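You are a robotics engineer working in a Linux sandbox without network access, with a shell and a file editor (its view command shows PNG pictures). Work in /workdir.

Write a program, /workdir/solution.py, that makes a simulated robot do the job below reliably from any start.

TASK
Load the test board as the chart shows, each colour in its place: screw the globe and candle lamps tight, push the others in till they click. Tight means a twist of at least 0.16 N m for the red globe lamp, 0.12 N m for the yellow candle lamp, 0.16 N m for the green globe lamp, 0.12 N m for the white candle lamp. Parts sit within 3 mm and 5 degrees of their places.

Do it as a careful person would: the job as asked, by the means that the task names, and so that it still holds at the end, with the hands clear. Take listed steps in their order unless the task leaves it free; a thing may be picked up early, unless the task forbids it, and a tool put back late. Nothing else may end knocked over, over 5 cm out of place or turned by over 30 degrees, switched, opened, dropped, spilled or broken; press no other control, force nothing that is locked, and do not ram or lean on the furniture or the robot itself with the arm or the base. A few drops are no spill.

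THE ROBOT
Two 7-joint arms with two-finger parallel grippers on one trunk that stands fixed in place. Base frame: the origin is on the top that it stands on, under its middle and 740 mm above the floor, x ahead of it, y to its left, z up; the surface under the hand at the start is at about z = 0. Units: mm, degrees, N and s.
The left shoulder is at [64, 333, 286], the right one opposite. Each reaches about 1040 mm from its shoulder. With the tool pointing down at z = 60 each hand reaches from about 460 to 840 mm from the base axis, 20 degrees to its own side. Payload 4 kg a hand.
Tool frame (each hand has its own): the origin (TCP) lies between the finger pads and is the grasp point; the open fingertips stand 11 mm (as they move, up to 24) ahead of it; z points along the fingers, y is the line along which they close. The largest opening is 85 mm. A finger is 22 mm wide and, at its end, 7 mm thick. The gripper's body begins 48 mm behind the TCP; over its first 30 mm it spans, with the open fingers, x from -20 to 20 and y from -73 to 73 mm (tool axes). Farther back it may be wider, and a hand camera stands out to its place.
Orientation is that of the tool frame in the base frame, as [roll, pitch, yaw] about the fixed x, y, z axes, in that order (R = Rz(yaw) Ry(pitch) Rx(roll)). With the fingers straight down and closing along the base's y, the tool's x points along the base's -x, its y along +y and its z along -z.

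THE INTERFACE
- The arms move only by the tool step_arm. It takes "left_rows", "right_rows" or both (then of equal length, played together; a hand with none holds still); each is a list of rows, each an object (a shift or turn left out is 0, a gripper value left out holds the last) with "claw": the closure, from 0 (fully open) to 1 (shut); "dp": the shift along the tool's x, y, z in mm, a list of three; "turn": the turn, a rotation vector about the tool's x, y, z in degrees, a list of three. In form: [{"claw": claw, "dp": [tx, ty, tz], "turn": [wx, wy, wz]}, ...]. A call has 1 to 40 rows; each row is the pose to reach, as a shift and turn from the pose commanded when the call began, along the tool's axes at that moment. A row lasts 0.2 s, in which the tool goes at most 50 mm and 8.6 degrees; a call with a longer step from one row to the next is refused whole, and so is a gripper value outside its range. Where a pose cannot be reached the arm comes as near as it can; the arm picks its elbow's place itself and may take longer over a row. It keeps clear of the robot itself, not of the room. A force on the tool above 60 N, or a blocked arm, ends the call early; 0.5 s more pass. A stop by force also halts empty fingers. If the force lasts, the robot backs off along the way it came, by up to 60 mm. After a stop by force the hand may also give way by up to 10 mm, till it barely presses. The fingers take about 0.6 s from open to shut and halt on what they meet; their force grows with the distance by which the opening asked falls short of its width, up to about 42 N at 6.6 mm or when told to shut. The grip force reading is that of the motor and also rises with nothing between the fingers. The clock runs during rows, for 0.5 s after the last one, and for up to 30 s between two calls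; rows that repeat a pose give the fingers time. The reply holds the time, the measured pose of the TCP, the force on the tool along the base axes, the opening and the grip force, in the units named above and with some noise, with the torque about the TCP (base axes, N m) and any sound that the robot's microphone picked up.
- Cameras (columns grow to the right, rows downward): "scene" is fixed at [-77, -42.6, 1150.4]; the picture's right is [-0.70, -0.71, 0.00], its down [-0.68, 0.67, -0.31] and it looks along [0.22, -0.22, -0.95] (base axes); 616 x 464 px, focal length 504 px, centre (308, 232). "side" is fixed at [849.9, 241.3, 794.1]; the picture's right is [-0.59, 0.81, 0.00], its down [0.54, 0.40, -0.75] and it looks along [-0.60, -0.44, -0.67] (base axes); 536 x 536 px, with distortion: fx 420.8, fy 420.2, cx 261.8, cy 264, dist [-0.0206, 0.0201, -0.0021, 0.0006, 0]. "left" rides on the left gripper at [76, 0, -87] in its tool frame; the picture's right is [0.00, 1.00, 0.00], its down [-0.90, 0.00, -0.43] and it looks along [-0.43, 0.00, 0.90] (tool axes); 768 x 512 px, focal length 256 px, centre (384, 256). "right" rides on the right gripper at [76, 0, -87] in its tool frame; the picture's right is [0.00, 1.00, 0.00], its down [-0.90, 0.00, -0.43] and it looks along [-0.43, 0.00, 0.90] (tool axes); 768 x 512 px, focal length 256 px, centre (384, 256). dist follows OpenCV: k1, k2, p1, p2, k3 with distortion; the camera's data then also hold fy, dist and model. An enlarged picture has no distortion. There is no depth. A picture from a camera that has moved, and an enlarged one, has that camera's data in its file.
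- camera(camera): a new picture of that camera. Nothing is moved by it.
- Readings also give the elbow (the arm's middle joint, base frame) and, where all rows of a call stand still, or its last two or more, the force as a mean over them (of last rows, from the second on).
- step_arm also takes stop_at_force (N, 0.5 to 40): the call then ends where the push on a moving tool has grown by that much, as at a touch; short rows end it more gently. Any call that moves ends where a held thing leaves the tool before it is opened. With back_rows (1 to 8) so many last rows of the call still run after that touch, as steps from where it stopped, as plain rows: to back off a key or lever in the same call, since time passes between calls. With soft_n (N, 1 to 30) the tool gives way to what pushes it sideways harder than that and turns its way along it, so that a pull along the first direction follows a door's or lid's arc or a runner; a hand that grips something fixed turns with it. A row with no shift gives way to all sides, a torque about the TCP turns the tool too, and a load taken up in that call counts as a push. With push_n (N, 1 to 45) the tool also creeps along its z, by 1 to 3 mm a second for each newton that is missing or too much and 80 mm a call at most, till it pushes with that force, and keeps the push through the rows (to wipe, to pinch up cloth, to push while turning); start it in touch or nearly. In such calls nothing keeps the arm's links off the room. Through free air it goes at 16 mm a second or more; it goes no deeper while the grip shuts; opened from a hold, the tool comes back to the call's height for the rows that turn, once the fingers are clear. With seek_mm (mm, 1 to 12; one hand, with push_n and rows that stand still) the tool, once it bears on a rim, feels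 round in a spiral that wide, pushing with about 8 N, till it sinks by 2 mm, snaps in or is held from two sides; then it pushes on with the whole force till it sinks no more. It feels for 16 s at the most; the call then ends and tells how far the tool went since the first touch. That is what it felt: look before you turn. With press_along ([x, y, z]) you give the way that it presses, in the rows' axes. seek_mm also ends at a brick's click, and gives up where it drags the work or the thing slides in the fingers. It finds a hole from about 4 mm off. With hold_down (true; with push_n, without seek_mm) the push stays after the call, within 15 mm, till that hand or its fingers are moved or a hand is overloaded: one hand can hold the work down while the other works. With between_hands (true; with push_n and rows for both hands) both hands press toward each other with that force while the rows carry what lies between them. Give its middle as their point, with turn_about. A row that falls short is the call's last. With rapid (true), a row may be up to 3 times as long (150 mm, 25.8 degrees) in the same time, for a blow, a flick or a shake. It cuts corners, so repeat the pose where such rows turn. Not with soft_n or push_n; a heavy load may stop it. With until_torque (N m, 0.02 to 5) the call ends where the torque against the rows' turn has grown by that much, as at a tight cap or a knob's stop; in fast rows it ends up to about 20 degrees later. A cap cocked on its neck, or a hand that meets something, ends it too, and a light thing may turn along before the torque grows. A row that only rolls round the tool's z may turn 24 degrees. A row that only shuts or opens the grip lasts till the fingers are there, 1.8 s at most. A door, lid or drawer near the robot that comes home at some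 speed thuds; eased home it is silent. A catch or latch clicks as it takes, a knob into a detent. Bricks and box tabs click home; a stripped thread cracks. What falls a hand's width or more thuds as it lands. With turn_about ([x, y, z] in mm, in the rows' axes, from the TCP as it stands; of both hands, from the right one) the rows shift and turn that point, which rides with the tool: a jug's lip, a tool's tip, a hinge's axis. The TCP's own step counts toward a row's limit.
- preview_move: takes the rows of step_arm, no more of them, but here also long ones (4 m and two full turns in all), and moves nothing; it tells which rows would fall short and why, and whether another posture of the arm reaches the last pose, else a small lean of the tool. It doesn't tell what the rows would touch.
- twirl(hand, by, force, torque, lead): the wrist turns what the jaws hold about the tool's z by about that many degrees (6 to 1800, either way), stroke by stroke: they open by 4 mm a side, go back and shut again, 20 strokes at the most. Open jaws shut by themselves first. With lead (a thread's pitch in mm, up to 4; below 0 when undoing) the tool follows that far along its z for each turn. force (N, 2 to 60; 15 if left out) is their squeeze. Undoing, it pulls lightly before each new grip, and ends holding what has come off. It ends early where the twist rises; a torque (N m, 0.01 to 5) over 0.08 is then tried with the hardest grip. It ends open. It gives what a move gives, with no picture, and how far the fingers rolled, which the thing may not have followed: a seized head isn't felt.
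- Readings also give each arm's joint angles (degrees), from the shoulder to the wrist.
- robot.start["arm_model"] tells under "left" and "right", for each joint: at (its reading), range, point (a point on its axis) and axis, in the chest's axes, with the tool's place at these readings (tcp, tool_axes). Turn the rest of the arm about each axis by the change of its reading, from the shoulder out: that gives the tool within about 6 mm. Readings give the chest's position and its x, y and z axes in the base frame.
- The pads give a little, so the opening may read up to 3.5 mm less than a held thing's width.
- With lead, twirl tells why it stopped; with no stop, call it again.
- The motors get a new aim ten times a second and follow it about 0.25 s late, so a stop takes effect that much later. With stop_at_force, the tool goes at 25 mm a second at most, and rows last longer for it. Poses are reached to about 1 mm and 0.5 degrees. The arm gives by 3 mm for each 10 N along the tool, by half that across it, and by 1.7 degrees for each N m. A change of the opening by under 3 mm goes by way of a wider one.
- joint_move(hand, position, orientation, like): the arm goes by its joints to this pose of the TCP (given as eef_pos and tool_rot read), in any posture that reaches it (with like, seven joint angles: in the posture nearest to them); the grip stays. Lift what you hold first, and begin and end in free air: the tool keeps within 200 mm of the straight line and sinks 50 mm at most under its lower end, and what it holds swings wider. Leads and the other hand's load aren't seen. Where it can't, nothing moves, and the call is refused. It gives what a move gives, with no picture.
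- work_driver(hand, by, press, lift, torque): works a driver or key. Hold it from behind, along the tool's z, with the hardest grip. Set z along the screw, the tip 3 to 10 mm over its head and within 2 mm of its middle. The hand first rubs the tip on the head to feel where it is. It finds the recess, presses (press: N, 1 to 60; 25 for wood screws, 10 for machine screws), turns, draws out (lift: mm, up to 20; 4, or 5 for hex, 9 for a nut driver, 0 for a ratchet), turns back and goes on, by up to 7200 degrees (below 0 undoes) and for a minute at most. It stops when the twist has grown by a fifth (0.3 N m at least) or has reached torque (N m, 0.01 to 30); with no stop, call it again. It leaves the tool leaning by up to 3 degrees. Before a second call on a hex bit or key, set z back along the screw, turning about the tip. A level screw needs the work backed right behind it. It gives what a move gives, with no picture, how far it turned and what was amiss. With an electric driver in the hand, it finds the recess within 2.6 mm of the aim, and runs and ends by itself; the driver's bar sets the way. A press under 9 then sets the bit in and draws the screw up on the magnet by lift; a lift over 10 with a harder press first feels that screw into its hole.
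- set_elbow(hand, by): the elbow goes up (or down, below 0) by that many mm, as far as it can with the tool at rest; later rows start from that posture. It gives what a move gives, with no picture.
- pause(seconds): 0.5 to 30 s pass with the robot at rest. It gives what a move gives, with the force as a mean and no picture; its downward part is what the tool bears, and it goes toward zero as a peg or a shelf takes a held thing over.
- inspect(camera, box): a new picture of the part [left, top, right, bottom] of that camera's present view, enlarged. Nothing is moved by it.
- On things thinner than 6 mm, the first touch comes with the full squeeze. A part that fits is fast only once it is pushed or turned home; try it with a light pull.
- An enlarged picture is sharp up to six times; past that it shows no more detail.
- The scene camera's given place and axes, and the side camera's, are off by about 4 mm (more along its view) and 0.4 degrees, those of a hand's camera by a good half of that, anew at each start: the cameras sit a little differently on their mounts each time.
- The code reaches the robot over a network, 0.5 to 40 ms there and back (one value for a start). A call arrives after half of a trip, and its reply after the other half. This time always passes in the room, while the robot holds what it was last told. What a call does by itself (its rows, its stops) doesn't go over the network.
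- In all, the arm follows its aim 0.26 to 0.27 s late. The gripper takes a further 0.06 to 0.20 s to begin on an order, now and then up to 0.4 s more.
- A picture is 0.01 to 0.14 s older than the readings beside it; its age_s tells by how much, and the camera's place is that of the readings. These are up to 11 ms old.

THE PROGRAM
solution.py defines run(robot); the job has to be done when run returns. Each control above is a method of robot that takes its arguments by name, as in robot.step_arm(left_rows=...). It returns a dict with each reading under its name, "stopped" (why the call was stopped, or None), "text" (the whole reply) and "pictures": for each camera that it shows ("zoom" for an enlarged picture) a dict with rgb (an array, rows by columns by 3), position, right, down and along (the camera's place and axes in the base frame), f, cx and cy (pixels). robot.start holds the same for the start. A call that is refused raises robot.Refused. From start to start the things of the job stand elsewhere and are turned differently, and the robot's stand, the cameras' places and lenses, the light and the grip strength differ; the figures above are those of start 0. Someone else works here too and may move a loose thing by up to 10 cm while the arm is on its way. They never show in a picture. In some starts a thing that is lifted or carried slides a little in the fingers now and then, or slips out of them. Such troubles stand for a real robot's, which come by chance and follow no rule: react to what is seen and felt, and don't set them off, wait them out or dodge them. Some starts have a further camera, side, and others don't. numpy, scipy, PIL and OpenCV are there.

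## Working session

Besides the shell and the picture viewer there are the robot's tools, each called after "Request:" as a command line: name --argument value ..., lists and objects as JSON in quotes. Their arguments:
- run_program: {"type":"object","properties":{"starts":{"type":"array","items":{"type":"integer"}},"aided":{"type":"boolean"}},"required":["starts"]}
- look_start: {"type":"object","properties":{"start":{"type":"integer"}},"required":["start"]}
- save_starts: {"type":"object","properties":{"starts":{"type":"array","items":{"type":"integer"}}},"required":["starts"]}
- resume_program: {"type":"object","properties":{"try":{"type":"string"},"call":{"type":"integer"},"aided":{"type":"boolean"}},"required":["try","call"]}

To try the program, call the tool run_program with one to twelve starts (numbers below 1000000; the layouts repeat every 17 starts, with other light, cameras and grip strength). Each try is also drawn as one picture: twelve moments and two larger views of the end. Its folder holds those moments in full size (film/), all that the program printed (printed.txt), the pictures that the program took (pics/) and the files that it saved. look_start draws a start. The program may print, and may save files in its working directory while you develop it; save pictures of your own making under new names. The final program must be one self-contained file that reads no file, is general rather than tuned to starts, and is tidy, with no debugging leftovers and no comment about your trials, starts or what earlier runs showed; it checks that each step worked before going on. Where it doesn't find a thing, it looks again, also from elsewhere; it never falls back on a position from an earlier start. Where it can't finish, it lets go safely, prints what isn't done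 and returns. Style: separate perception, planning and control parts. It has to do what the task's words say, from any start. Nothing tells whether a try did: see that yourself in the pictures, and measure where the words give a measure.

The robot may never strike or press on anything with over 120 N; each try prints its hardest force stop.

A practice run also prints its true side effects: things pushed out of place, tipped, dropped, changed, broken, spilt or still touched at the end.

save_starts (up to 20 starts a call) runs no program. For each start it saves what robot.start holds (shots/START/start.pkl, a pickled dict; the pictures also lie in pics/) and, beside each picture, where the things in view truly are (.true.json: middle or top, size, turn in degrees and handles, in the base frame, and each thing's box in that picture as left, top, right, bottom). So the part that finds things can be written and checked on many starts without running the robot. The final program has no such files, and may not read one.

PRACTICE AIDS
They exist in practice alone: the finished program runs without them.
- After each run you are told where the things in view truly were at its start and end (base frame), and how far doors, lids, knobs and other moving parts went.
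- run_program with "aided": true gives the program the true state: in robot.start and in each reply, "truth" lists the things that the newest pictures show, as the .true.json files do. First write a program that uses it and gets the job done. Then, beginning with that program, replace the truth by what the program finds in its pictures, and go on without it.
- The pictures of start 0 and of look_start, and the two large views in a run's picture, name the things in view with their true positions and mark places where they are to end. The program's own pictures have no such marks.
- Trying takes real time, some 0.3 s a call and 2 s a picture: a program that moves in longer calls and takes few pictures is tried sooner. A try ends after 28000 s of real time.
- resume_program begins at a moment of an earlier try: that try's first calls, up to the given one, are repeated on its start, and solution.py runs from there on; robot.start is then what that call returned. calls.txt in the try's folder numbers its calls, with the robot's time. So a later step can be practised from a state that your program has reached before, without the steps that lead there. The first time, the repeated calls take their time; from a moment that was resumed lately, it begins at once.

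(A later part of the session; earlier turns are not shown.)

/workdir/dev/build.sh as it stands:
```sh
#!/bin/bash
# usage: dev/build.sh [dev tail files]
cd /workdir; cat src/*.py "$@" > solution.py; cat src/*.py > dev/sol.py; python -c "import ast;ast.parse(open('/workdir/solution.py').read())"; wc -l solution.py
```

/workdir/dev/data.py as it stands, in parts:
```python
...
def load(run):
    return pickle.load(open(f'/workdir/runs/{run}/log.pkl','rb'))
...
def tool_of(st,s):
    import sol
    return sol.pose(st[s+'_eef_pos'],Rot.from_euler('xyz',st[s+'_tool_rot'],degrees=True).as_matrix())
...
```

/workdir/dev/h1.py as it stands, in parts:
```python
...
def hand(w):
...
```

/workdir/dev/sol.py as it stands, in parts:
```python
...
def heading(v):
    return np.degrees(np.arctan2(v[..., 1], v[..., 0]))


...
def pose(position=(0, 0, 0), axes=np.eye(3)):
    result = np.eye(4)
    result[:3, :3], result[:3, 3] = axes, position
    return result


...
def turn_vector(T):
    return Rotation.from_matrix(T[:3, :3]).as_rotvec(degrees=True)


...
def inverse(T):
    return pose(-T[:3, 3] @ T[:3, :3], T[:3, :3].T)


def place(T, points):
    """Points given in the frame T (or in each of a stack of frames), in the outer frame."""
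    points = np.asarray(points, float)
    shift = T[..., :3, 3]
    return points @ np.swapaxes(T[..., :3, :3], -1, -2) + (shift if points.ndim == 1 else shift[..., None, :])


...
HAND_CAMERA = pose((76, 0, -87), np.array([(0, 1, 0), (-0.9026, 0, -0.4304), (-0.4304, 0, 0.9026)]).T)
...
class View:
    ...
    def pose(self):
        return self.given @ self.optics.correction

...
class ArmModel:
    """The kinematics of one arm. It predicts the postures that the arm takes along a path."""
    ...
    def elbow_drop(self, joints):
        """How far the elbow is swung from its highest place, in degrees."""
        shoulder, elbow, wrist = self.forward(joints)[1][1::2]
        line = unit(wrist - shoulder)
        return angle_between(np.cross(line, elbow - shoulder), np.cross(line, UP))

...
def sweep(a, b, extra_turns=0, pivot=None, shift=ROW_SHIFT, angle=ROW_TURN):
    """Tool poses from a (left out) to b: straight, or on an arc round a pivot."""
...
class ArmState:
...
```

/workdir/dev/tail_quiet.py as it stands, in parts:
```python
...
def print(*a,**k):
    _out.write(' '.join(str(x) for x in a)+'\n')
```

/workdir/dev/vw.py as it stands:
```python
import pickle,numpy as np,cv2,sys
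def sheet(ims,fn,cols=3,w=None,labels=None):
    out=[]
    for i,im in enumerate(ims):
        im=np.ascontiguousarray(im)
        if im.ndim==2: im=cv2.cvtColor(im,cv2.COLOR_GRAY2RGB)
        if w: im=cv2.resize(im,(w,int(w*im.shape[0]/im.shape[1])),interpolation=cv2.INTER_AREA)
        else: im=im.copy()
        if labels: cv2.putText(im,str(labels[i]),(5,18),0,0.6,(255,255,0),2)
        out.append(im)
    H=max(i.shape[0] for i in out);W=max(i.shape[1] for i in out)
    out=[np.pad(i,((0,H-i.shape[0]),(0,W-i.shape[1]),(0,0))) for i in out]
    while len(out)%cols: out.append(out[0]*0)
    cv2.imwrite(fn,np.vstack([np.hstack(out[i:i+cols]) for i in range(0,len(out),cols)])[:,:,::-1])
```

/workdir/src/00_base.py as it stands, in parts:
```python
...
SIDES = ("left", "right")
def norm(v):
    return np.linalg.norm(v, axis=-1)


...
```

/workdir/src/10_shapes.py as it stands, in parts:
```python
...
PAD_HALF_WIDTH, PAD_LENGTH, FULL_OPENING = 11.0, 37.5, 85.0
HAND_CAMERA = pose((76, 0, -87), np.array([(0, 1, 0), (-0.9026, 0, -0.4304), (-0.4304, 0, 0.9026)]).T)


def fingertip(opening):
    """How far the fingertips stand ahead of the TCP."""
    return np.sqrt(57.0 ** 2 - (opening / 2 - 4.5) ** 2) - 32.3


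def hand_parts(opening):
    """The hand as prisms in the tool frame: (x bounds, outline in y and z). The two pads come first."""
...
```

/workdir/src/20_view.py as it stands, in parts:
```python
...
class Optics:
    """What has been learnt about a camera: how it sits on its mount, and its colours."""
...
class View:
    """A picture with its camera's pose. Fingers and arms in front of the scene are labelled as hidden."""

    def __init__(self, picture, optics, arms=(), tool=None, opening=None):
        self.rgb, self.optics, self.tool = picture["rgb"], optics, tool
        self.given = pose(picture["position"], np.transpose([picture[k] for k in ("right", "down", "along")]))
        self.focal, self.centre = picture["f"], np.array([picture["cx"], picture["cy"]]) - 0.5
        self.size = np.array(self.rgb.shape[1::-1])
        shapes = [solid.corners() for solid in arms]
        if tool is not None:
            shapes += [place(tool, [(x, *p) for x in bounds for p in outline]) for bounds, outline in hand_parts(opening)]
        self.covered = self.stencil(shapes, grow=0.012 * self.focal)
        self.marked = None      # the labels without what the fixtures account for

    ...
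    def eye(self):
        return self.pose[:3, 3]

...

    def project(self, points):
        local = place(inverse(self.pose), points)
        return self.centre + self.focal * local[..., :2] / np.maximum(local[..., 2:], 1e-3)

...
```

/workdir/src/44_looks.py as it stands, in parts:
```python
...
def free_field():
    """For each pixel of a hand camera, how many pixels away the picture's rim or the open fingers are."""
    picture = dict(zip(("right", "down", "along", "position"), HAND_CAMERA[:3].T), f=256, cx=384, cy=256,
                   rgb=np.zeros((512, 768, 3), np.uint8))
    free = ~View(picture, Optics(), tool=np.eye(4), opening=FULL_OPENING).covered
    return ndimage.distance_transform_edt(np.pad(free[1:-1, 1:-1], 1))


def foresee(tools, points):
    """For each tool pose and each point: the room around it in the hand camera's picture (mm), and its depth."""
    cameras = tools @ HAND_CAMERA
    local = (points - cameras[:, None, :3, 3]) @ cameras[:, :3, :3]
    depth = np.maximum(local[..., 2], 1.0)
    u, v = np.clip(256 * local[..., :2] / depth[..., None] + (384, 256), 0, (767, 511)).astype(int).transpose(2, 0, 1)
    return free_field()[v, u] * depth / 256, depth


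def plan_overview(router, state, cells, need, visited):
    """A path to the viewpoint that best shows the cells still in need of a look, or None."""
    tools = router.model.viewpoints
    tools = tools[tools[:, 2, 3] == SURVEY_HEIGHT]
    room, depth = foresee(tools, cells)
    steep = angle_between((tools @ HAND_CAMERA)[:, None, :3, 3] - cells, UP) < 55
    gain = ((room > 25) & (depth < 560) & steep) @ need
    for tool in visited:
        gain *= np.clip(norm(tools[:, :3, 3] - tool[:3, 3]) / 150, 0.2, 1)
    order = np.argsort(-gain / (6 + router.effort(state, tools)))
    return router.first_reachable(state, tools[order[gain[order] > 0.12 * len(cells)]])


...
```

```bash
cd /workdir; sed -n '34,100p' runs/007_start0/solution.py; sed -n '66,80p;180,188p' runs/006_start0/printed.txt | cut -c1-400; grep -n "touch\|stroke" runs/007_start0/printed.txt | cut -c1-170 | head -30
```

```text
def proj(p,X):
    d=np.atleast_2d(X)-p['position']; z=d@p['along']
    return np.c_[p['cx']+p['f']*(d@p['right'])/z,p['cy']+p['f']*(d@p['down'])/z]
def zoom(x,h,P,k,tag):
    pos,R=x.pose(h)
    cam=dict(position=pos+R@[76,0,-87],right=R@[0,1,0],down=R@[-.9026,0,-.4304],along=R@[-.4304,0,.9026],f=256,cx=384,cy=256)
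    u,v=proj(cam,np.array(P,float))[0]; w=384/k; hh=256/k
    u=np.clip(u,w,768-w); v=np.clip(v,hh,512-hh)
    return x.pic(h,[int(u-w),int(v-hh),int(u+w),int(v+hh)],tag)
def show(x,h,tag=''):
    o=x.last
    print(tag,'t',o['t'],'p',o[h+'_eef_pos'],o[h+'_tool_rot'],'w',o[h+'_width'],'g',o[h+'_grasp_force'],'F',o[h+'_contact_force'],'T',o[h+'_torque'],'stop',x.o['stopped'],{k:v for k,v in x.o.items() if not k.startswith(('left_','right_','chest','truth','pictures','text','left joints','right joints')) and k not in('t','stopped')},round(x.dt,1))
def claw(x,h,c,n=1): 
    x.call('step_arm',**{h+'_rows':[dict(claw=c)]*n}); show(x,h,'claw%.2f'%c)
def touch(x,h,dz,f=3,v=2,tag='touch',**k):
    p,R=x.pose(h); x.call('step_arm',**{h+'_rows':x.rows(h,p+[0,0,-dz],R,v=v)},stop_at_force=f,**k); show(x,h,tag)
def fine(x,h,p,R):
    x.go(h,p,R); x.call('pause',seconds=.5)
    if np.linalg.norm(x.pose(h)[0]-p)>.4: x.go(h,p,R)
def tr(x,n):
    x.pic('scene'); t=[t for t in x.last['truth'] if t['name'].startswith(n)]; print('TRUTH',[(a['centre'],a['yaw'],a['tilt'],a['foot_top_z']) for a in t])
def T(x,n):
    return [t for t in x.last['truth'] if t['name'].startswith(n)][0]
def screw(x,h,n,q,lead,zg,c):
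    top=50
    x.go(h,[q[0],q[1],215]); 
    fine(x,h,[q[0],q[1],top+zg+3],x.pose(h)[1]); touch(x,h,24,3,1.5,'centre'); tr(x,n)
    for s in range(7):
        p,R=x.pose(h)
        lim=[v for k,v in x.o.items() if 'allow' in k]; print('LIM',lim,x.last[h+'_joint angles'])
        A=180
        rows=[dict(dp=[0,0,lead*a/360],turn=[0,0,a]) for a in range(18,A+1,18)]
        x.call('step_arm',**{h+'_rows':rows},until_torque=.1); show(x,h,'stroke'); tr(x,n)
        if x.o['stopped']: break
        claw(x,h,c); x.call('step_arm',**{h+'_rows':[dict(turn=[0,0,-a]) for a in range(18,A+1,18)]}); claw(x,h,1)
    for s in range(14):
        x.call('step_arm',**{h+'_rows':[dict(turn=[0,0,3.5])]+[dict(turn=[0,0,3.5])]*5}); show(x,h,'creep'); print('   yaw',T(x,n)['yaw'],T(x,n)['foot_top_z'])
        if 'heard' in x.o or abs(x.last[h+'_torque'][2])>1.2: break
    claw(x,h,c); x.go(h,x.pose(h)[0]*[1,1,0]+[0,0,215]); tr(x,n)
def run(robot):
    x=X(robot); h='left'
    R=Rz(90)@DOWN
    x.go(h,[398,207,215],R,claw=.15); tr(x,'green')
    for z in (170,130,90):
        x.go(h,[398,207,z],R); tr(x,'green')
    x.go(h,[398,207,215],R)
    x.go(h,[300,0,215],Rz(90)@DOWN)
    x.go(h,[145,-47,215],Rz(90)@DOWN,claw=.3); fine(x,h,[145,-47,60],Rz(90)@DOWN); claw(x,h,1); x.go(h,[145,-47,215])
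    screw(x,h,'yellow',[324.9,-208],2.8,60,.5)
    x.go(h,[350,150,260])
    h='right'
    x.go(h,[322,-505,215],Rz(45)@DOWN,claw=.15); tr(x,'red'); fine(x,h,[322,-505,76],Rz(45)@DOWN); claw(x,h,1); x.go(h,[322,-505,215])
    screw(x,h,'red',[324.9,-124],3.6,70,.3)
go left [ 250.1 -338.8  100.4] err [-1.   0.  -0.1] 0.22 None t 96.3 J [74.2, 66.2, 0.6, 32.3, -0.6, 81.8, 91.1] F [0.5, -0.5, -0.5] pics [] 1.22
go left [ 250.1 -338.8  100.4] err [ 0.3  0.2 -0.1] 0.36 None t 98.0 J [74.2, 65.6, 0.6, 33.5, -0.4, 80.6, 91.1] F [-0.7, 0.4, -0.1] pics [] 1.21
  try orange (1.2, 1.2, 0) t 101.3 p [249.9, -338.8, 90.1] [-179.6, 0.0, -165.0] w 48.2 g 42.0 F [-2.0, -0.3, 0.4] T [-0.03, 0.08, 0.01] stop stopped in row 14 (left hand): the force on the tool changed by as much as was asked; the commanded pose now lies on the row's line, as far along as the tool got {'stopped in row 14 (left hand)': "the force on the tool changed by as much as was asked; the co
   depth 6.3
go left [ 249.9 -338.8  100.4] err [1.1 0.5 0. ] 0.22 None t 102.2 J [74.1, 65.6, 0.5, 33.6, -0.3, 80.6, 91.1] F [-0.3, 0.2, -0.2] pics [] 2.01
go left [ 248.9 -340.   100.4] err [-0.3 -0.4 -0.7] 0.22 None t 103.0 J [74.2, 66.6, 0.4, 31.3, -0.4, 82.2, 91.0] F [0.3, 0.2, -1.1] pics [] 1.26
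go left [ 248.9 -340.   100.4] err [-0.2 -0.4 -0.2] 0.14 None t 104.7 J [74.2, 66.6, 0.4, 31.4, -0.4, 82.2, 91.0] F [0.2, -1.0, -1.5] pics [] 1.05
TRUTH [([249.0, -340.0, 68.0], 90.0, 0, [44.0, 92.0])]
centre t 109.3 p [248.7, -340.1, 83.6] [180.0, 0.0, -165.0] w 48.2 g 41.9 F [-0.1, 0.0, -0.4] T [-0.06, -0.06, 0.01] stop stopped in row 20 (left hand): the force on the tool changed by as much as was asked; the commanded pose now lies on the row's line, as far along as the tool got {'heard': 'snap', 'stopped in row 20 (left hand)': "the force on the tool changed by as much as was asked; the comma
   depth 12.8
push8 t 111.5 p [248.7, -340.0, 83.6] [180.0, 0.0, -165.0] w 48.2 g 42.2 F [0.1, 2.1, 8.5] T [0.13, 0.01, 0.03] stop None {} 2.5
   depth 12.8
push15 t 113.6 p [248.6, -340.0, 83.6] [-179.9, 0.0, -165.0] w 48.2 g 41.4 F [-0.3, 1.4, 13.6] T [0.28, 0.01, 0.04] stop None {} 3.7
   depth 12.8
push25 t 115.7 p [248.6, -340.0, 83.6] [-179.9, 0.1, -165.0] w 48.2 g 41.9 F [0.1, 2.7, 24.5] T [0.32, 0.15, -0.04] stop None {} 2.5
go left [249.8 -98.9 142.9] err [ 0.8 -0.5  0.5] 0.14 None t 243.9 J [26.4, 59.9, -80.9, 94.4, 60.2, 79.9, 154.3] F [-0.2, 0.5, -0.2] pics [] 1.47
go left [ 248.9 -100.   142.9] err [ 0.   0.9 -1. ] 0.1 None t 244.7 J [26.5, 59.9, -80.8, 94.6, 60.3, 79.7, 154.1] F [-0.1, 0.7, -0.7] pics [] 1.01
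go left [ 248.9 -100.   142.9] err [-0.7  0.   0.1] 0.0 None t 246.4 J [26.7, 59.8, -80.8, 94.5, 60.2, 79.8, 154.0] F [-0.7, 0.4, 0.4] pics [] 1.14
TRUTH [([248.0, -100.0, 102.0], -90.0, 0, [51.0, 152.0])]
centre t 252.2 p [249.0, -99.9, 120.1] [-180.0, 0.0, 90.0] w 12.3 g 41.8 F [0.2, 0.7, -1.4] T [0.0, 0.0, -0.01] stop stopped in row 26 (left hand): the force on the tool changed by as much as was asked; the commanded pose now lies on the row's line, as far along as the tool got {'heard': 'snap', 'stopped in row 26 (left hand)': "the force on the tool changed by as much as was asked; the commanded 
   depth 18.8
push8 t 254.3 p [248.9, -99.9, 120.1] [179.9, 0.1, 90.0] w 12.3 g 41.5 F [1.5, 1.9, 7.2] T [0.09, 0.03, -0.02] stop None {} 2.5
   depth 18.8
push15 t 256.5 p [248.9, -99.8, 120.0] [179.9, 0.1, 90.0] w 12.3 g 42.0 F [0.9, 2.3, 14.7] T [0.16, 0.01, -0.03] stop None {} 2.4
21:stroke t 336.5 p [324.9, -207.9, 95.1] [-179.7, 0.0, 89.8] w 33.7 g 41.5 F [0.4, -0.2, -1.3] T [0.0, 0.16, -0.03] stop None {} 5.4
26:stroke t 344.1 p [325.1, -207.4, 93.7] [179.9, 0.2, 89.8] w 33.5 g 41.6 F [-0.9, -0.5, 0.8] T [0.03, 0.07, 0.02] stop None {} 3.7
31:stroke t 352.6 p [325.1, -208.4, 92.5] [179.9, 0.3, 89.8] w 33.8 g 41.6 F [-1.7, -1.1, -0.1] T [-0.08, 0.12, -0.04] stop None {} 4.8
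36:stroke t 360.9 p [325.1, -207.5, 90.9] [180.0, 0.1, 89.7] w 33.4 g 41.8 F [0.2, 1.4, -0.5] T [-0.03, 0.07, 0.03] stop None {} 4.0
41:stroke t 368.6 p [325.1, -207.6, 90.0] [-180.0, 0.2, 89.7] w 33.7 g 42.1 F [-3.6, 3.7, -0.3] T [-0.08, 0.21, 0.0] stop None {} 3.9
46:stroke t 377.9 p [324.8, -207.5, 88.6] [-180.0, 0.4, 103.9] w 33.7 g 41.4 F [-1.3, 0.5, 0.1] T [0.04, 0.01, -0.14] stop stopped in row 10 (left hand): the torque grew 
51:stroke t 383.7 p [324.7, -207.4, 88.4] [180.0, -0.3, -76.5] w 33.6 g 42.1 F [-0.4, 0.0, 0.7] T [0.0, 0.02, -0.19] stop stopped in row 2 (left hand): the torque grew by
99:stroke t 441.7 p [325.6, -124.2, 108.5] [179.9, 0.2, 159.9] w 48.4 g 40.7 F [2.1, -1.4, -0.4] T [0.06, 0.01, 0.06] stop None {'right hand out of reach, approached as f
104:stroke t 449.7 p [325.2, -124.0, 107.7] [180.0, 0.2, 159.9] w 48.4 g 40.4 F [-0.1, -4.7, 1.3] T [-0.02, 0.03, -0.02] stop None {} 4.5
109:stroke t 458.8 p [325.2, -124.0, 105.8] [179.9, 0.3, 159.9] w 48.5 g 41.3 F [-0.4, -3.7, 1.1] T [-0.01, 0.06, -0.01] stop None {} 5.0
114:stroke t 466.8 p [325.8, -124.1, 103.6] [180.0, 0.4, 159.7] w 48.2 g 40.8 F [0.3, -4.1, 1.5] T [-0.09, 0.08, 0.02] stop None {} 3.0
119:stroke t 475.9 p [325.4, -124.0, 101.9] [-180.0, 0.3, 159.7] w 48.3 g 41.1 F [0.8, -4.6, -0.1] T [-0.01, 0.11, 0.03] stop None {} 4.0
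124:stroke t 484.8 p [325.2, -124.0, 100.5] [179.9, 0.2, 159.8] w 48.5 g 40.9 F [1.7, -5.0, 0.4] T [-0.03, 0.09, 0.02] stop None {} 5.0
129:stroke t 493.1 p [324.8, -124.5, 99.6] [179.8, 0.0, -115.8] w 48.5 g 41.2 F [0.8, -0.8, 0.8] T [-0.06, 0.02, -0.15] stop stopped in row 7 (right hand): the torque gre
```

```bash
cd /workdir; python - <<'E'
import sys; sys.path.insert(0,'dev')
from data import *
from sol import *
np.set_printoptions(precision=2,suppress=True,linewidth=200)
for r in ('009_start3','009_start5'):
  D=load(r)
  for l in D['log']:
    s=l['cam']
    if s=='scene': continue
    p=l['pic']; G=pose(p['position'],np.transpose([p[k] for k in('right','down','along')])); T=tool_of(l['state'],s); H=inverse(T)@G
    print(r,s,H[:3,3],G[:3,3]-place(T,(76,0,-87)),turn_vector(inverse(HAND_CAMERA)@H),heading(T[:3,0]).round(),p.get('age_s'))
E
```

```text
009_start3 left [ 76.    0.5 -86.1] [ 0.   0.5 -0.9] [-0.11 -0.05 -0.09] -180.0 0.036
009_start3 right [ 75.55   1.05 -86.13] [ 0.45  1.05 -0.87] [-0.1  -0.09 -0.08] -180.0 0.045
009_start3 right [ 76.43   0.49 -86.1 ] [ 0.4  0.5 -0.9] [-0.07  0.14  0.04] 100.0 0.05
009_start3 right [ 76.    -0.85 -86.26] [-0.26  0.81 -0.73] [ 0.07  0.11 -0.05] 18.0 0.052
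009_start3 right [ 75.14  -0.66 -86.4 ] [-0.22  1.06 -0.6 ] [ 0.19 -0.04 -0.04] -41.0 0.03
009_start3 right [ 76.53  -0.44 -86.13] [-0.11  0.68 -0.87] [0.02 0.19 0.04] 59.0 0.042
009_start3 right [ 75.72   0.7  -86.06] [ 0.56  0.5  -0.93] [-0.05  0.01 -0.1 ] 154.0 0.02
009_start3 right [ 75.64  -0.63 -86.47] [ 0.    0.73 -0.53] [ 0.11  0.02 -0.06] -30.0 0.022
009_start3 right [ 74.88  -0.33 -86.31] [ 0.19  1.14 -0.7 ] [ 0.14 -0.07 -0.12] -83.0 0.047
009_start3 left [ 76.04  -0.08 -86.34] [ 0.08  0.03 -0.66] [ 0.09  0.01 -0.08] -37.0 0.023
009_start3 left [ 76.56  -0.7  -86.53] [-0.02  0.9  -0.46] [0.02 0.19 0.03] 40.0 0.049
009_start3 left [ 76.34   0.53 -86.13] [ 0.19  0.6  -0.87] [-0.12 -0.   -0.03] 130.0 0.05
009_start3 left [ 75.95  -0.4  -86.5 ] [-0.05  0.4  -0.5 ] [ 0.17  0.1  -0.12] -0.0 0.048
009_start3 left [ 75.46  -0.04 -86.44] [ 0.2   0.5  -0.56] [ 0.09 -0.05 -0.13] -107.0 0.036
009_start3 left [ 76.45   0.22 -86.37] [ 0.23  0.45 -0.63] [-0.08  0.12  0.  ] 90.0 0.05
009_start3 left [ 76.51   0.55 -86.14] [-0.14  0.74 -0.86] [-0.16  0.03 -0.01] 147.0 0.031
009_start5 left [ 76.25   0.   -86.63] [-0.25  0.   -0.37] [ 0.03 -0.08 -0.06] 180.0 0.029
009_start5 right [ 76.5   -0.13 -86.27] [-0.5  -0.13 -0.73] [ 0.04 -0.03 -0.05] 180.0 0.033
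009_start5 right [ 76.14  -0.4  -86.23] [-0.42  0.07 -0.76] [-0.06 -0.    0.04] 101.0 0.023
009_start5 right [ 74.9   -0.46 -86.17] [-1.18  0.1  -0.83] [0.06 0.08 0.  ] 18.0 0.031
009_start5 right [ 74.74   0.34 -86.  ] [-1.17  0.57 -1.  ] [0.11 0.01 0.  ] -41.0 0.026
009_start5 right [ 75.48  -0.58 -86.23] [-0.77 -0.15 -0.77] [-0.07  0.04  0.04] 59.0 0.034
009_start5 right [ 74.7    0.36 -85.93] [-1.3   0.33 -1.07] [0.04 0.06 0.05] -30.0 0.033
009_start5 right [ 75.14   0.46 -86.34] [-0.56  0.8  -0.66] [ 0.09  0.   -0.02] -83.0 0.023
009_start5 left [ 75.23   0.33 -86.53] [-0.81  0.2  -0.47] [0.09 0.08 0.03] -38.0 0.016
009_start5 left [ 75.42  -0.55 -86.67] [-0.8   0.04 -0.33] [-0.03  0.08  0.07] 41.0 0.027
009_start5 left [ 76.05  -0.35 -86.54] [-0.3  -0.18 -0.47] [-0.05  0.02 -0.04] 130.0 0.023
009_start5 left [ 75.4   -0.1  -86.37] [-0.6   0.09 -0.63] [0.02 0.1  0.05] -0.0 0.033
009_start5 left [ 75.8    0.65 -86.43] [-0.56  0.38 -0.57] [ 0.1  -0.05 -0.06] -107.0 0.02
009_start5 left [ 75.6   -0.35 -86.66] [-0.36 -0.4  -0.33] [-0.06  0.06  0.04] 90.0 0.022
009_start5 left [ 76.25  -0.1  -86.34] [-0.27  0.06 -0.66] [-0.08 -0.09 -0.  ] 147.0 0.035
```

```bash
cd /workdir; sed -n '48,92p' runs/007_start0/printed.txt | grep -v "^   yaw" | cut -c1-140 | head -24; cat dev/two.sh; cat dev/p5.py | head -40
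```

```text
claw0.50 t 379.0 p [324.8, -207.6, 88.6] [-180.0, 0.4, 104.5] w 41.9 g 0.0 F [0.2, -0.5, 0.1] T [0.04, 0.01, -0.01] stop None {} 1.0
claw1.00 t 383.0 p [324.7, -207.4, 88.4] [-180.0, -0.4, -75.5] w 33.6 g 42.0 F [1.2, 0.4, -0.5] T [-0.05, -0.01, 0.01] stop None {} 1.4
LIM [[190.0, -220.0]] [87.3, 58.4, 52.4, 70.7, -45.6, 71.2, 40.2]
stroke t 383.7 p [324.7, -207.4, 88.4] [180.0, -0.3, -76.5] w 33.6 g 42.1 F [-0.4, 0.0, 0.7] T [0.0, 0.02, -0.19] stop stopped in row 2 (lef
TRUTH [([325.0, -208.0, 75.0], 118.0, 0, [28.0, 122.0])]
claw0.50 t 385.2 p [324.7, -207.4, 88.4] [-179.9, -0.3, -76.0] w 42.1 g 0.1 F [-0.6, -0.3, -0.5] T [0.0, 0.01, -0.01] stop None {} 1.3
claw1.00 t 390.0 p [324.6, -207.1, 88.1] [179.9, 0.6, 104.1] w 33.6 g 41.9 F [-0.4, 0.4, 0.5] T [-0.01, -0.04, -0.03] stop None {} 1.0
creep t 391.7 p [324.7, -207.1, 88.1] [179.9, 0.6, 100.5] w 33.6 g 42.0 F [0.7, -0.3, -0.2] T [0.0, 0.03, 0.1] stop None {} 1.6
creep t 393.4 p [324.9, -207.2, 88.1] [179.8, 0.6, 97.4] w 33.6 g 42.1 F [-0.9, -0.7, -0.9] T [0.01, 0.01, 0.21] stop None {} 1.7
creep t 395.2 p [325.0, -207.2, 88.1] [179.8, 0.6, 94.0] w 33.6 g 41.3 F [0.2, -0.6, -0.5] T [-0.01, 0.02, 0.16] stop None {} 1.6
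creep t 396.9 p [325.1, -207.2, 88.1] [179.8, 0.6, 90.9] w 33.6 g 41.9 F [0.3, -0.1, -0.3] T [-0.01, 0.04, 0.6] stop None {} 1.7
creep t 398.6 p [325.1, -207.3, 88.1] [179.8, 0.6, 88.1] w 33.6 g 42.0 F [2.3, 1.2, -0.4] T [-0.03, 0.01, 0.84] stop None {} 1.6
creep t 400.4 p [325.1, -207.2, 88.0] [179.8, 0.4, 84.5] w 34.0 g 42.1 F [2.0, 2.1, 0.5] T [-0.01, -0.04, 0.89] stop None {} 1.5
creep t 402.1 p [325.2, -207.0, 88.0] [179.8, 0.3, 81.0] w 34.3 g 41.8 F [2.6, 0.3, 0.3] T [0.01, -0.04, 0.86] stop None {} 1.6
creep t 403.8 p [325.3, -207.2, 88.0] [179.7, 0.1, 77.3] w 34.3 g 41.2 F [3.1, 1.0, -0.7] T [0.02, -0.04, 0.79] stop None {} 1.5
creep t 405.6 p [325.2, -207.5, 88.0] [179.6, 0.0, 73.9] w 34.3 g 41.3 F [2.1, 0.7, 0.0] T [0.03, -0.01, 0.68] stop None {} 1.7
creep t 407.3 p [325.4, -207.3, 88.0] [179.7, 0.4, 69.9] w 34.3 g 41.7 F [2.3, 1.4, -0.1] T [-0.02, -0.02, 0.6] stop None {} 2.0
creep t 409.0 p [325.3, -207.6, 88.1] [179.7, 0.4, 66.4] w 33.9 g 41.9 F [0.7, -1.6, 1.1] T [-0.02, 0.04, 0.41] stop None {} 1.5
creep t 410.8 p [325.3, -207.1, 88.1] [179.7, 0.3, 62.7] w 33.6 g 41.5 F [1.6, 1.4, -0.7] T [0.03, -0.02, 0.4] stop None {} 1.8
creep t 412.5 p [325.0, -207.8, 88.0] [179.7, 0.2, 59.8] w 33.6 g 41.8 F [1.3, 0.1, -0.4] T [-0.01, -0.01, 0.71] stop None {} 1.7
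creep t 414.2 p [325.6, -207.1, 88.0] [179.6, 0.3, 56.5] w 34.2 g 42.0 F [1.9, 0.0, -0.4] T [-0.03, 0.03, 0.86] stop None {} 1.6
claw0.50 t 415.2 p [324.5, -207.3, 88.8] [179.6, 0.3, 55.0] w 42.3 g 0.1 F [0.2, 0.2, -0.5] T [-0.01, 0.06, -0.01] stop None {} 0.8
go left [ 324.5 -207.3  215. ] err [ 0.8 -0.5 -1.1] 0.0 None t 417.3 J [91.2, 58.5, 77.0, 60.5, -56.9, 94.9, -87.8] F [1.2, -0.1, -0.2] pics
TRUTH [([325.0, -208.0, 75.0], 106.0, 0, [28.0, 122.0])]
#!/bin/bash
cd /workdir; dev/build.sh >/dev/null; cd dev; export OMP_NUM_THREADS=1 OPENBLAS_NUM_THREADS=1
s=$1; shift; a=(); b=(); i=0; for x in "$@"; do if ((i%2)); then b+=($x); else a+=($x); fi; i=$((i+1)); done
python $s "${a[@]}" > ../v/o1.txt 2>&1 & python $s "${b[@]}" > ../v/o2.txt 2>&1; wait; cat ../v/o1.txt ../v/o2.txt
from p6 import *
np.set_printoptions(precision=0,suppress=True,linewidth=200)
for r in (runs('009') if len(sys.argv)<2 else ['009_start'+a for a in sys.argv[1:]]):
    D,T,V,w=setup(r); t=time.time(); o=''
    for lamp in sorted(w.lamps,key=lambda l:(l.colour=='white',l.colour=='black')):
        S=LampSearch(w,lamp,V); sd=S.seeds(None,0); g=sorted([S.refine(x) for x in S.guesses(sd)],key=lambda a:-a[0]) if len(sd) else []
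        if not g: o+=f' {lamp.colour} NONE'; continue
        lamp.pose=g[0][1]; e,tl,tt=lamp_err(lamp,lamp.pose,T[lamp.colour])
        far=[s for s,P in g if norm(P[:3,3]-lamp.pose[:3,3])>15]
        o+=f" {lamp.colour[:3]} {g[0][0]:.2f}"+(f"/{far[0]:.2f}" if far else '')+(f" [{e} tilt {tl:.0f}/{tt}]" if norm(e)>3 or tt or tl>1 else '')
    print(r[4:],'%.0fs'%(time.time()-t),o,flush=True)
```

```bash
cd /workdir; cat > src/60_control.py <<'E'
# ======================================================================================
# Control
# ======================================================================================

TOUCH_FORCE, PRESS_FORCE = 4.0, 14.0


class Setback(Exception):
    """A step did not work as planned."""


class Hand:
    """Moves one arm and keeps its newest readings."""

    def __init__(self, robot, side, readings):
        self.robot, self.side, self.readings = robot, side, readings
        self.model = ArmModel(robot.start, side)
        self.sounds = ""        # all that was heard since it was last cleared

    def call(self, name, **arguments):
        try:
            reply = getattr(self.robot, name)(**arguments)
        except self.robot.Refused as refusal:
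            raise Setback(f"a call was refused ({refusal})") from refusal
        self.readings.update(reply)
        self.sounds += str(reply.get("heard", ""))
        return reply

    def read(self, name):
        return np.array(self.readings[f"{self.side}_{name}"], float)

    @property
    def tool(self):
        return pose(self.read("eef_pos"), Rotation.from_euler("xyz", self.read("tool_rot"), degrees=True).as_matrix())

    @property
    def opening(self):
        return float(np.clip(self.read("width"), 0, FULL_OPENING))

    @property
    def state(self):
        return ArmState(self.tool, self.read("joint angles"), self.opening)

    @property
    def solids(self):
        return self.model.solids(self.read("joint angles"))

    def rows(self, path, opening=None):
        back = inverse(self.tool)
        rows = [{"dp": (back @ T)[:3, 3].tolist(), "turn": turn_vector(back @ T).tolist()} for T in path]
        if opening is not None:
            rows[0]["claw"] = float(np.clip(1 - opening / FULL_OPENING, 0, 1))
        return rows

    def play(self, rows, **options):
        """Runs rows; returns why they were stopped, or None."""
        reply = self.call("step_arm", **{f"{self.side}_rows": rows}, **options)
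        if any("out of reach" in key for key in reply):
            raise Setback("the arm fell short of a pose")
        return reply["stopped"]

    def travel(self, path, opening=None):
        """Follows a path through free air."""
        while path:
            turned = np.cumsum([0] + [norm(turn_vector(inverse(a) @ b)) for a, b in zip(path, path[1:36])])
            count = int((turned < 160).sum())
            stop = self.play(self.rows(sweep(self.tool, path[0], shift=49, angle=8.5) + path[1:count], opening))
            if stop:
                raise Setback(f"a move was stopped ({stop})")
            path, opening = path[count:], None

    def move_to(self, goal, step=25.0):
        self.travel(sweep(self.tool, goal, shift=step))

    def settle(self, goal, within=0.6, tries=3):
        """Corrects the tool's pose until it is close to a goal."""
        for _ in range(tries):
            error = inverse(self.tool) @ goal
            if norm(error[:3, 3]) < within and norm(turn_vector(error)) < within:
                return
            self.move_to(goal)

    def feel_to(self, goal, force=TOUCH_FORCE, step=4.0):
        """Moves slowly to a goal; returns whether a touch ended the move."""
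        shift = max(step, norm(goal[:3, 3] - self.tool[:3, 3]) / 39)
        return self.play(self.rows(sweep(self.tool, goal, shift=shift)), stop_at_force=force) is not None

    def press_down(self, force, **options):
        self.play([{}] * 4, push_n=force, press_along=(-self.tool[2, :3]).tolist(), **options)

    def set_opening(self, opening):
        self.play(self.rows([self.tool], opening))

    def holds(self, width):
        return -5.0 < self.opening - width < 3.0

    def roll_by(self, angle, lead=0.0, **options):
        """Rolls the tool about its own z, going ahead by a lead for each turn; returns why it was stopped, or None."""
        angles = np.linspace(0, angle, int(abs(angle) / 15) + 2)[1:]
        return self.play([{"dp": [0, 0, lead * a / 360], "turn": [0, 0, a]} for a in angles], **options)

    def twist_further(self, angle):
        """Turns the tool on a little and returns the torque with which it then twists what it holds."""
        self.play([{"turn": [0, 0, angle]}] * 4)
        return -self.read("torque") @ self.tool[:3, 2]

    def lift_elbow(self):
        if self.model.elbow_drop(self.read("joint angles")) > 35:
            self.call("set_elbow", hand=self.side, by=300)


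class Eyes:
    """Takes pictures and makes views of them."""

    def __init__(self, robot, hands):
        self.robot, self.hands = robot, hands
        self.optics = {camera: Optics() for camera in (*SIDES, "scene")}

    def view(self, camera, picture):
        arms = [solid for side, hand in self.hands.items() for solid in hand.solids[:2 if side == camera else None]]
        opening = self.hands[camera].opening if camera in SIDES else None
        return View(picture, self.optics[camera], arms, opening)

    def wide(self, camera):
        return self.view(camera, self.robot.camera(camera=camera)["pictures"][camera])

    def zoom(self, side, points, margin=12.0):
        """An enlarged view of some points, with a margin in mm around them."""
        frame = zoom_frame(self.hands[side].tool, points, margin)
        return self.view(side, self.robot.inspect(camera=side, box=frame)["pictures"]["zoom"])

    def balance(self, views):
        """Sets the colours of each camera from its wide views."""
        for optics in self.optics.values():
            optics.balance([view.rgb for view in views if view.optics is optics])
        for view in views:
            view.forget_labels()


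E
python - <<'E'
import re
p='/workdir/src/20_view.py'; s=open(p).read()
s=s.replace('''    def __init__(self, picture, optics, arms=(), tool=None, opening=None):
        self.rgb, self.optics, self.tool = picture["rgb"], optics, tool
        self.given = pose(picture["position"], np.transpose([picture[k] for k in ("right", "down", "along")]))
''','''    def __init__(self, picture, optics, arms=(), opening=None):
        self.rgb, self.optics = picture["rgb"], optics
        self.given = pose(picture["position"], np.transpose([picture[k] for k in ("right", "down", "along")]))
        self.tool = None if opening is None else self.given @ inverse(HAND_CAMERA)
''').replace('''        if tool is not None:
            shapes += [place(tool, [(x, *p) for x in bounds for p in outline]) for bounds, outline in hand_parts(opening)]
''','''        for bounds, outline in () if opening is None else hand_parts(opening):
            shapes.append(place(self.tool, [(x, *p) for x in bounds for p in outline]))
''').replace('''    def project(self, points):
''','''    def forget_labels(self):
        self.marked = None
        vars(self).pop("labels", None)

    def project(self, points):
''')
open(p,'w').write(s)
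p='/workdir/src/44_looks.py'; s=open(p).read()
s=s.replace("tool=np.eye(4), opening=FULL_OPENING","opening=FULL_OPENING")
s=s.replace('''def plan_overview(''','''def zoom_frame(tool, points, margin):
    """The part of a hand camera's picture that shows some points with a margin: [left, top, right, bottom]."""
    local = place(inverse(tool @ HAND_CAMERA), points)
    scale = HAND_FOCAL / np.maximum(local[:, 2:], 20.0)
    pixels = local[:, :2] * scale + HAND_PICTURE / 2
    low, high = (pixels - margin * scale).min(0), (pixels + margin * scale).max(0)
    size = np.round(HAND_PICTURE * np.clip(((high - low) / HAND_PICTURE).max(), 1 / 6, 1))
    corner = np.round(np.clip((low + high - size) / 2, 0, HAND_PICTURE - size))
    return [int(value) for value in (*corner, *(corner + size))]


def plan_overview(''')
s=s.replace('''    picture = dict(zip(("right", "down", "along", "position"), HAND_CAMERA[:3].T), f=256, cx=384, cy=256,
                   rgb=np.zeros((512, 768, 3), np.uint8))
''','''    picture = dict(zip(("right", "down", "along", "position", "cx", "cy"), [*HAND_CAMERA[:3].T, *HAND_PICTURE / 2]),
                   f=HAND_FOCAL, rgb=np.zeros((*HAND_PICTURE[::-1], 3), np.uint8))
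''').replace('''    u, v = np.clip(256 * local[..., :2] / depth[..., None] + (384, 256), 0, (767, 511)).astype(int).transpose(2, 0, 1)
    return free_field()[v, u] * depth / 256, depth
''','''    pixels = np.clip(HAND_FOCAL * local[..., :2] / depth[..., None] + HAND_PICTURE / 2, 0, HAND_PICTURE - 1).astype(int)
    return free_field()[pixels[..., 1], pixels[..., 0]] * depth / HAND_FOCAL, depth
''')
open(p,'w').write(s)
p='/workdir/src/10_shapes.py'; s=open(p).read()
s=s.replace('''

def fingertip(opening):''','''HAND_PICTURE, HAND_FOCAL = np.array([768, 512]), 256.0


def fingertip(opening):''').replace('''-0.4304, 0, 0.9026)]).T)
HAND''','''-0.4304, 0, 0.9026)]).T)
HAND''')
open(p,'w').write(s)
E
grep -n -A3 "^HAND_CAMERA" src/10_shapes.py
```

```text
168:HAND_CAMERA = pose((76, 0, -87), np.array([(0, 1, 0), (-0.9026, 0, -0.4304), (-0.4304, 0, 0.9026)]).T)
169-HAND_PICTURE, HAND_FOCAL = np.array([768, 512]), 256.0
170-
171-
```

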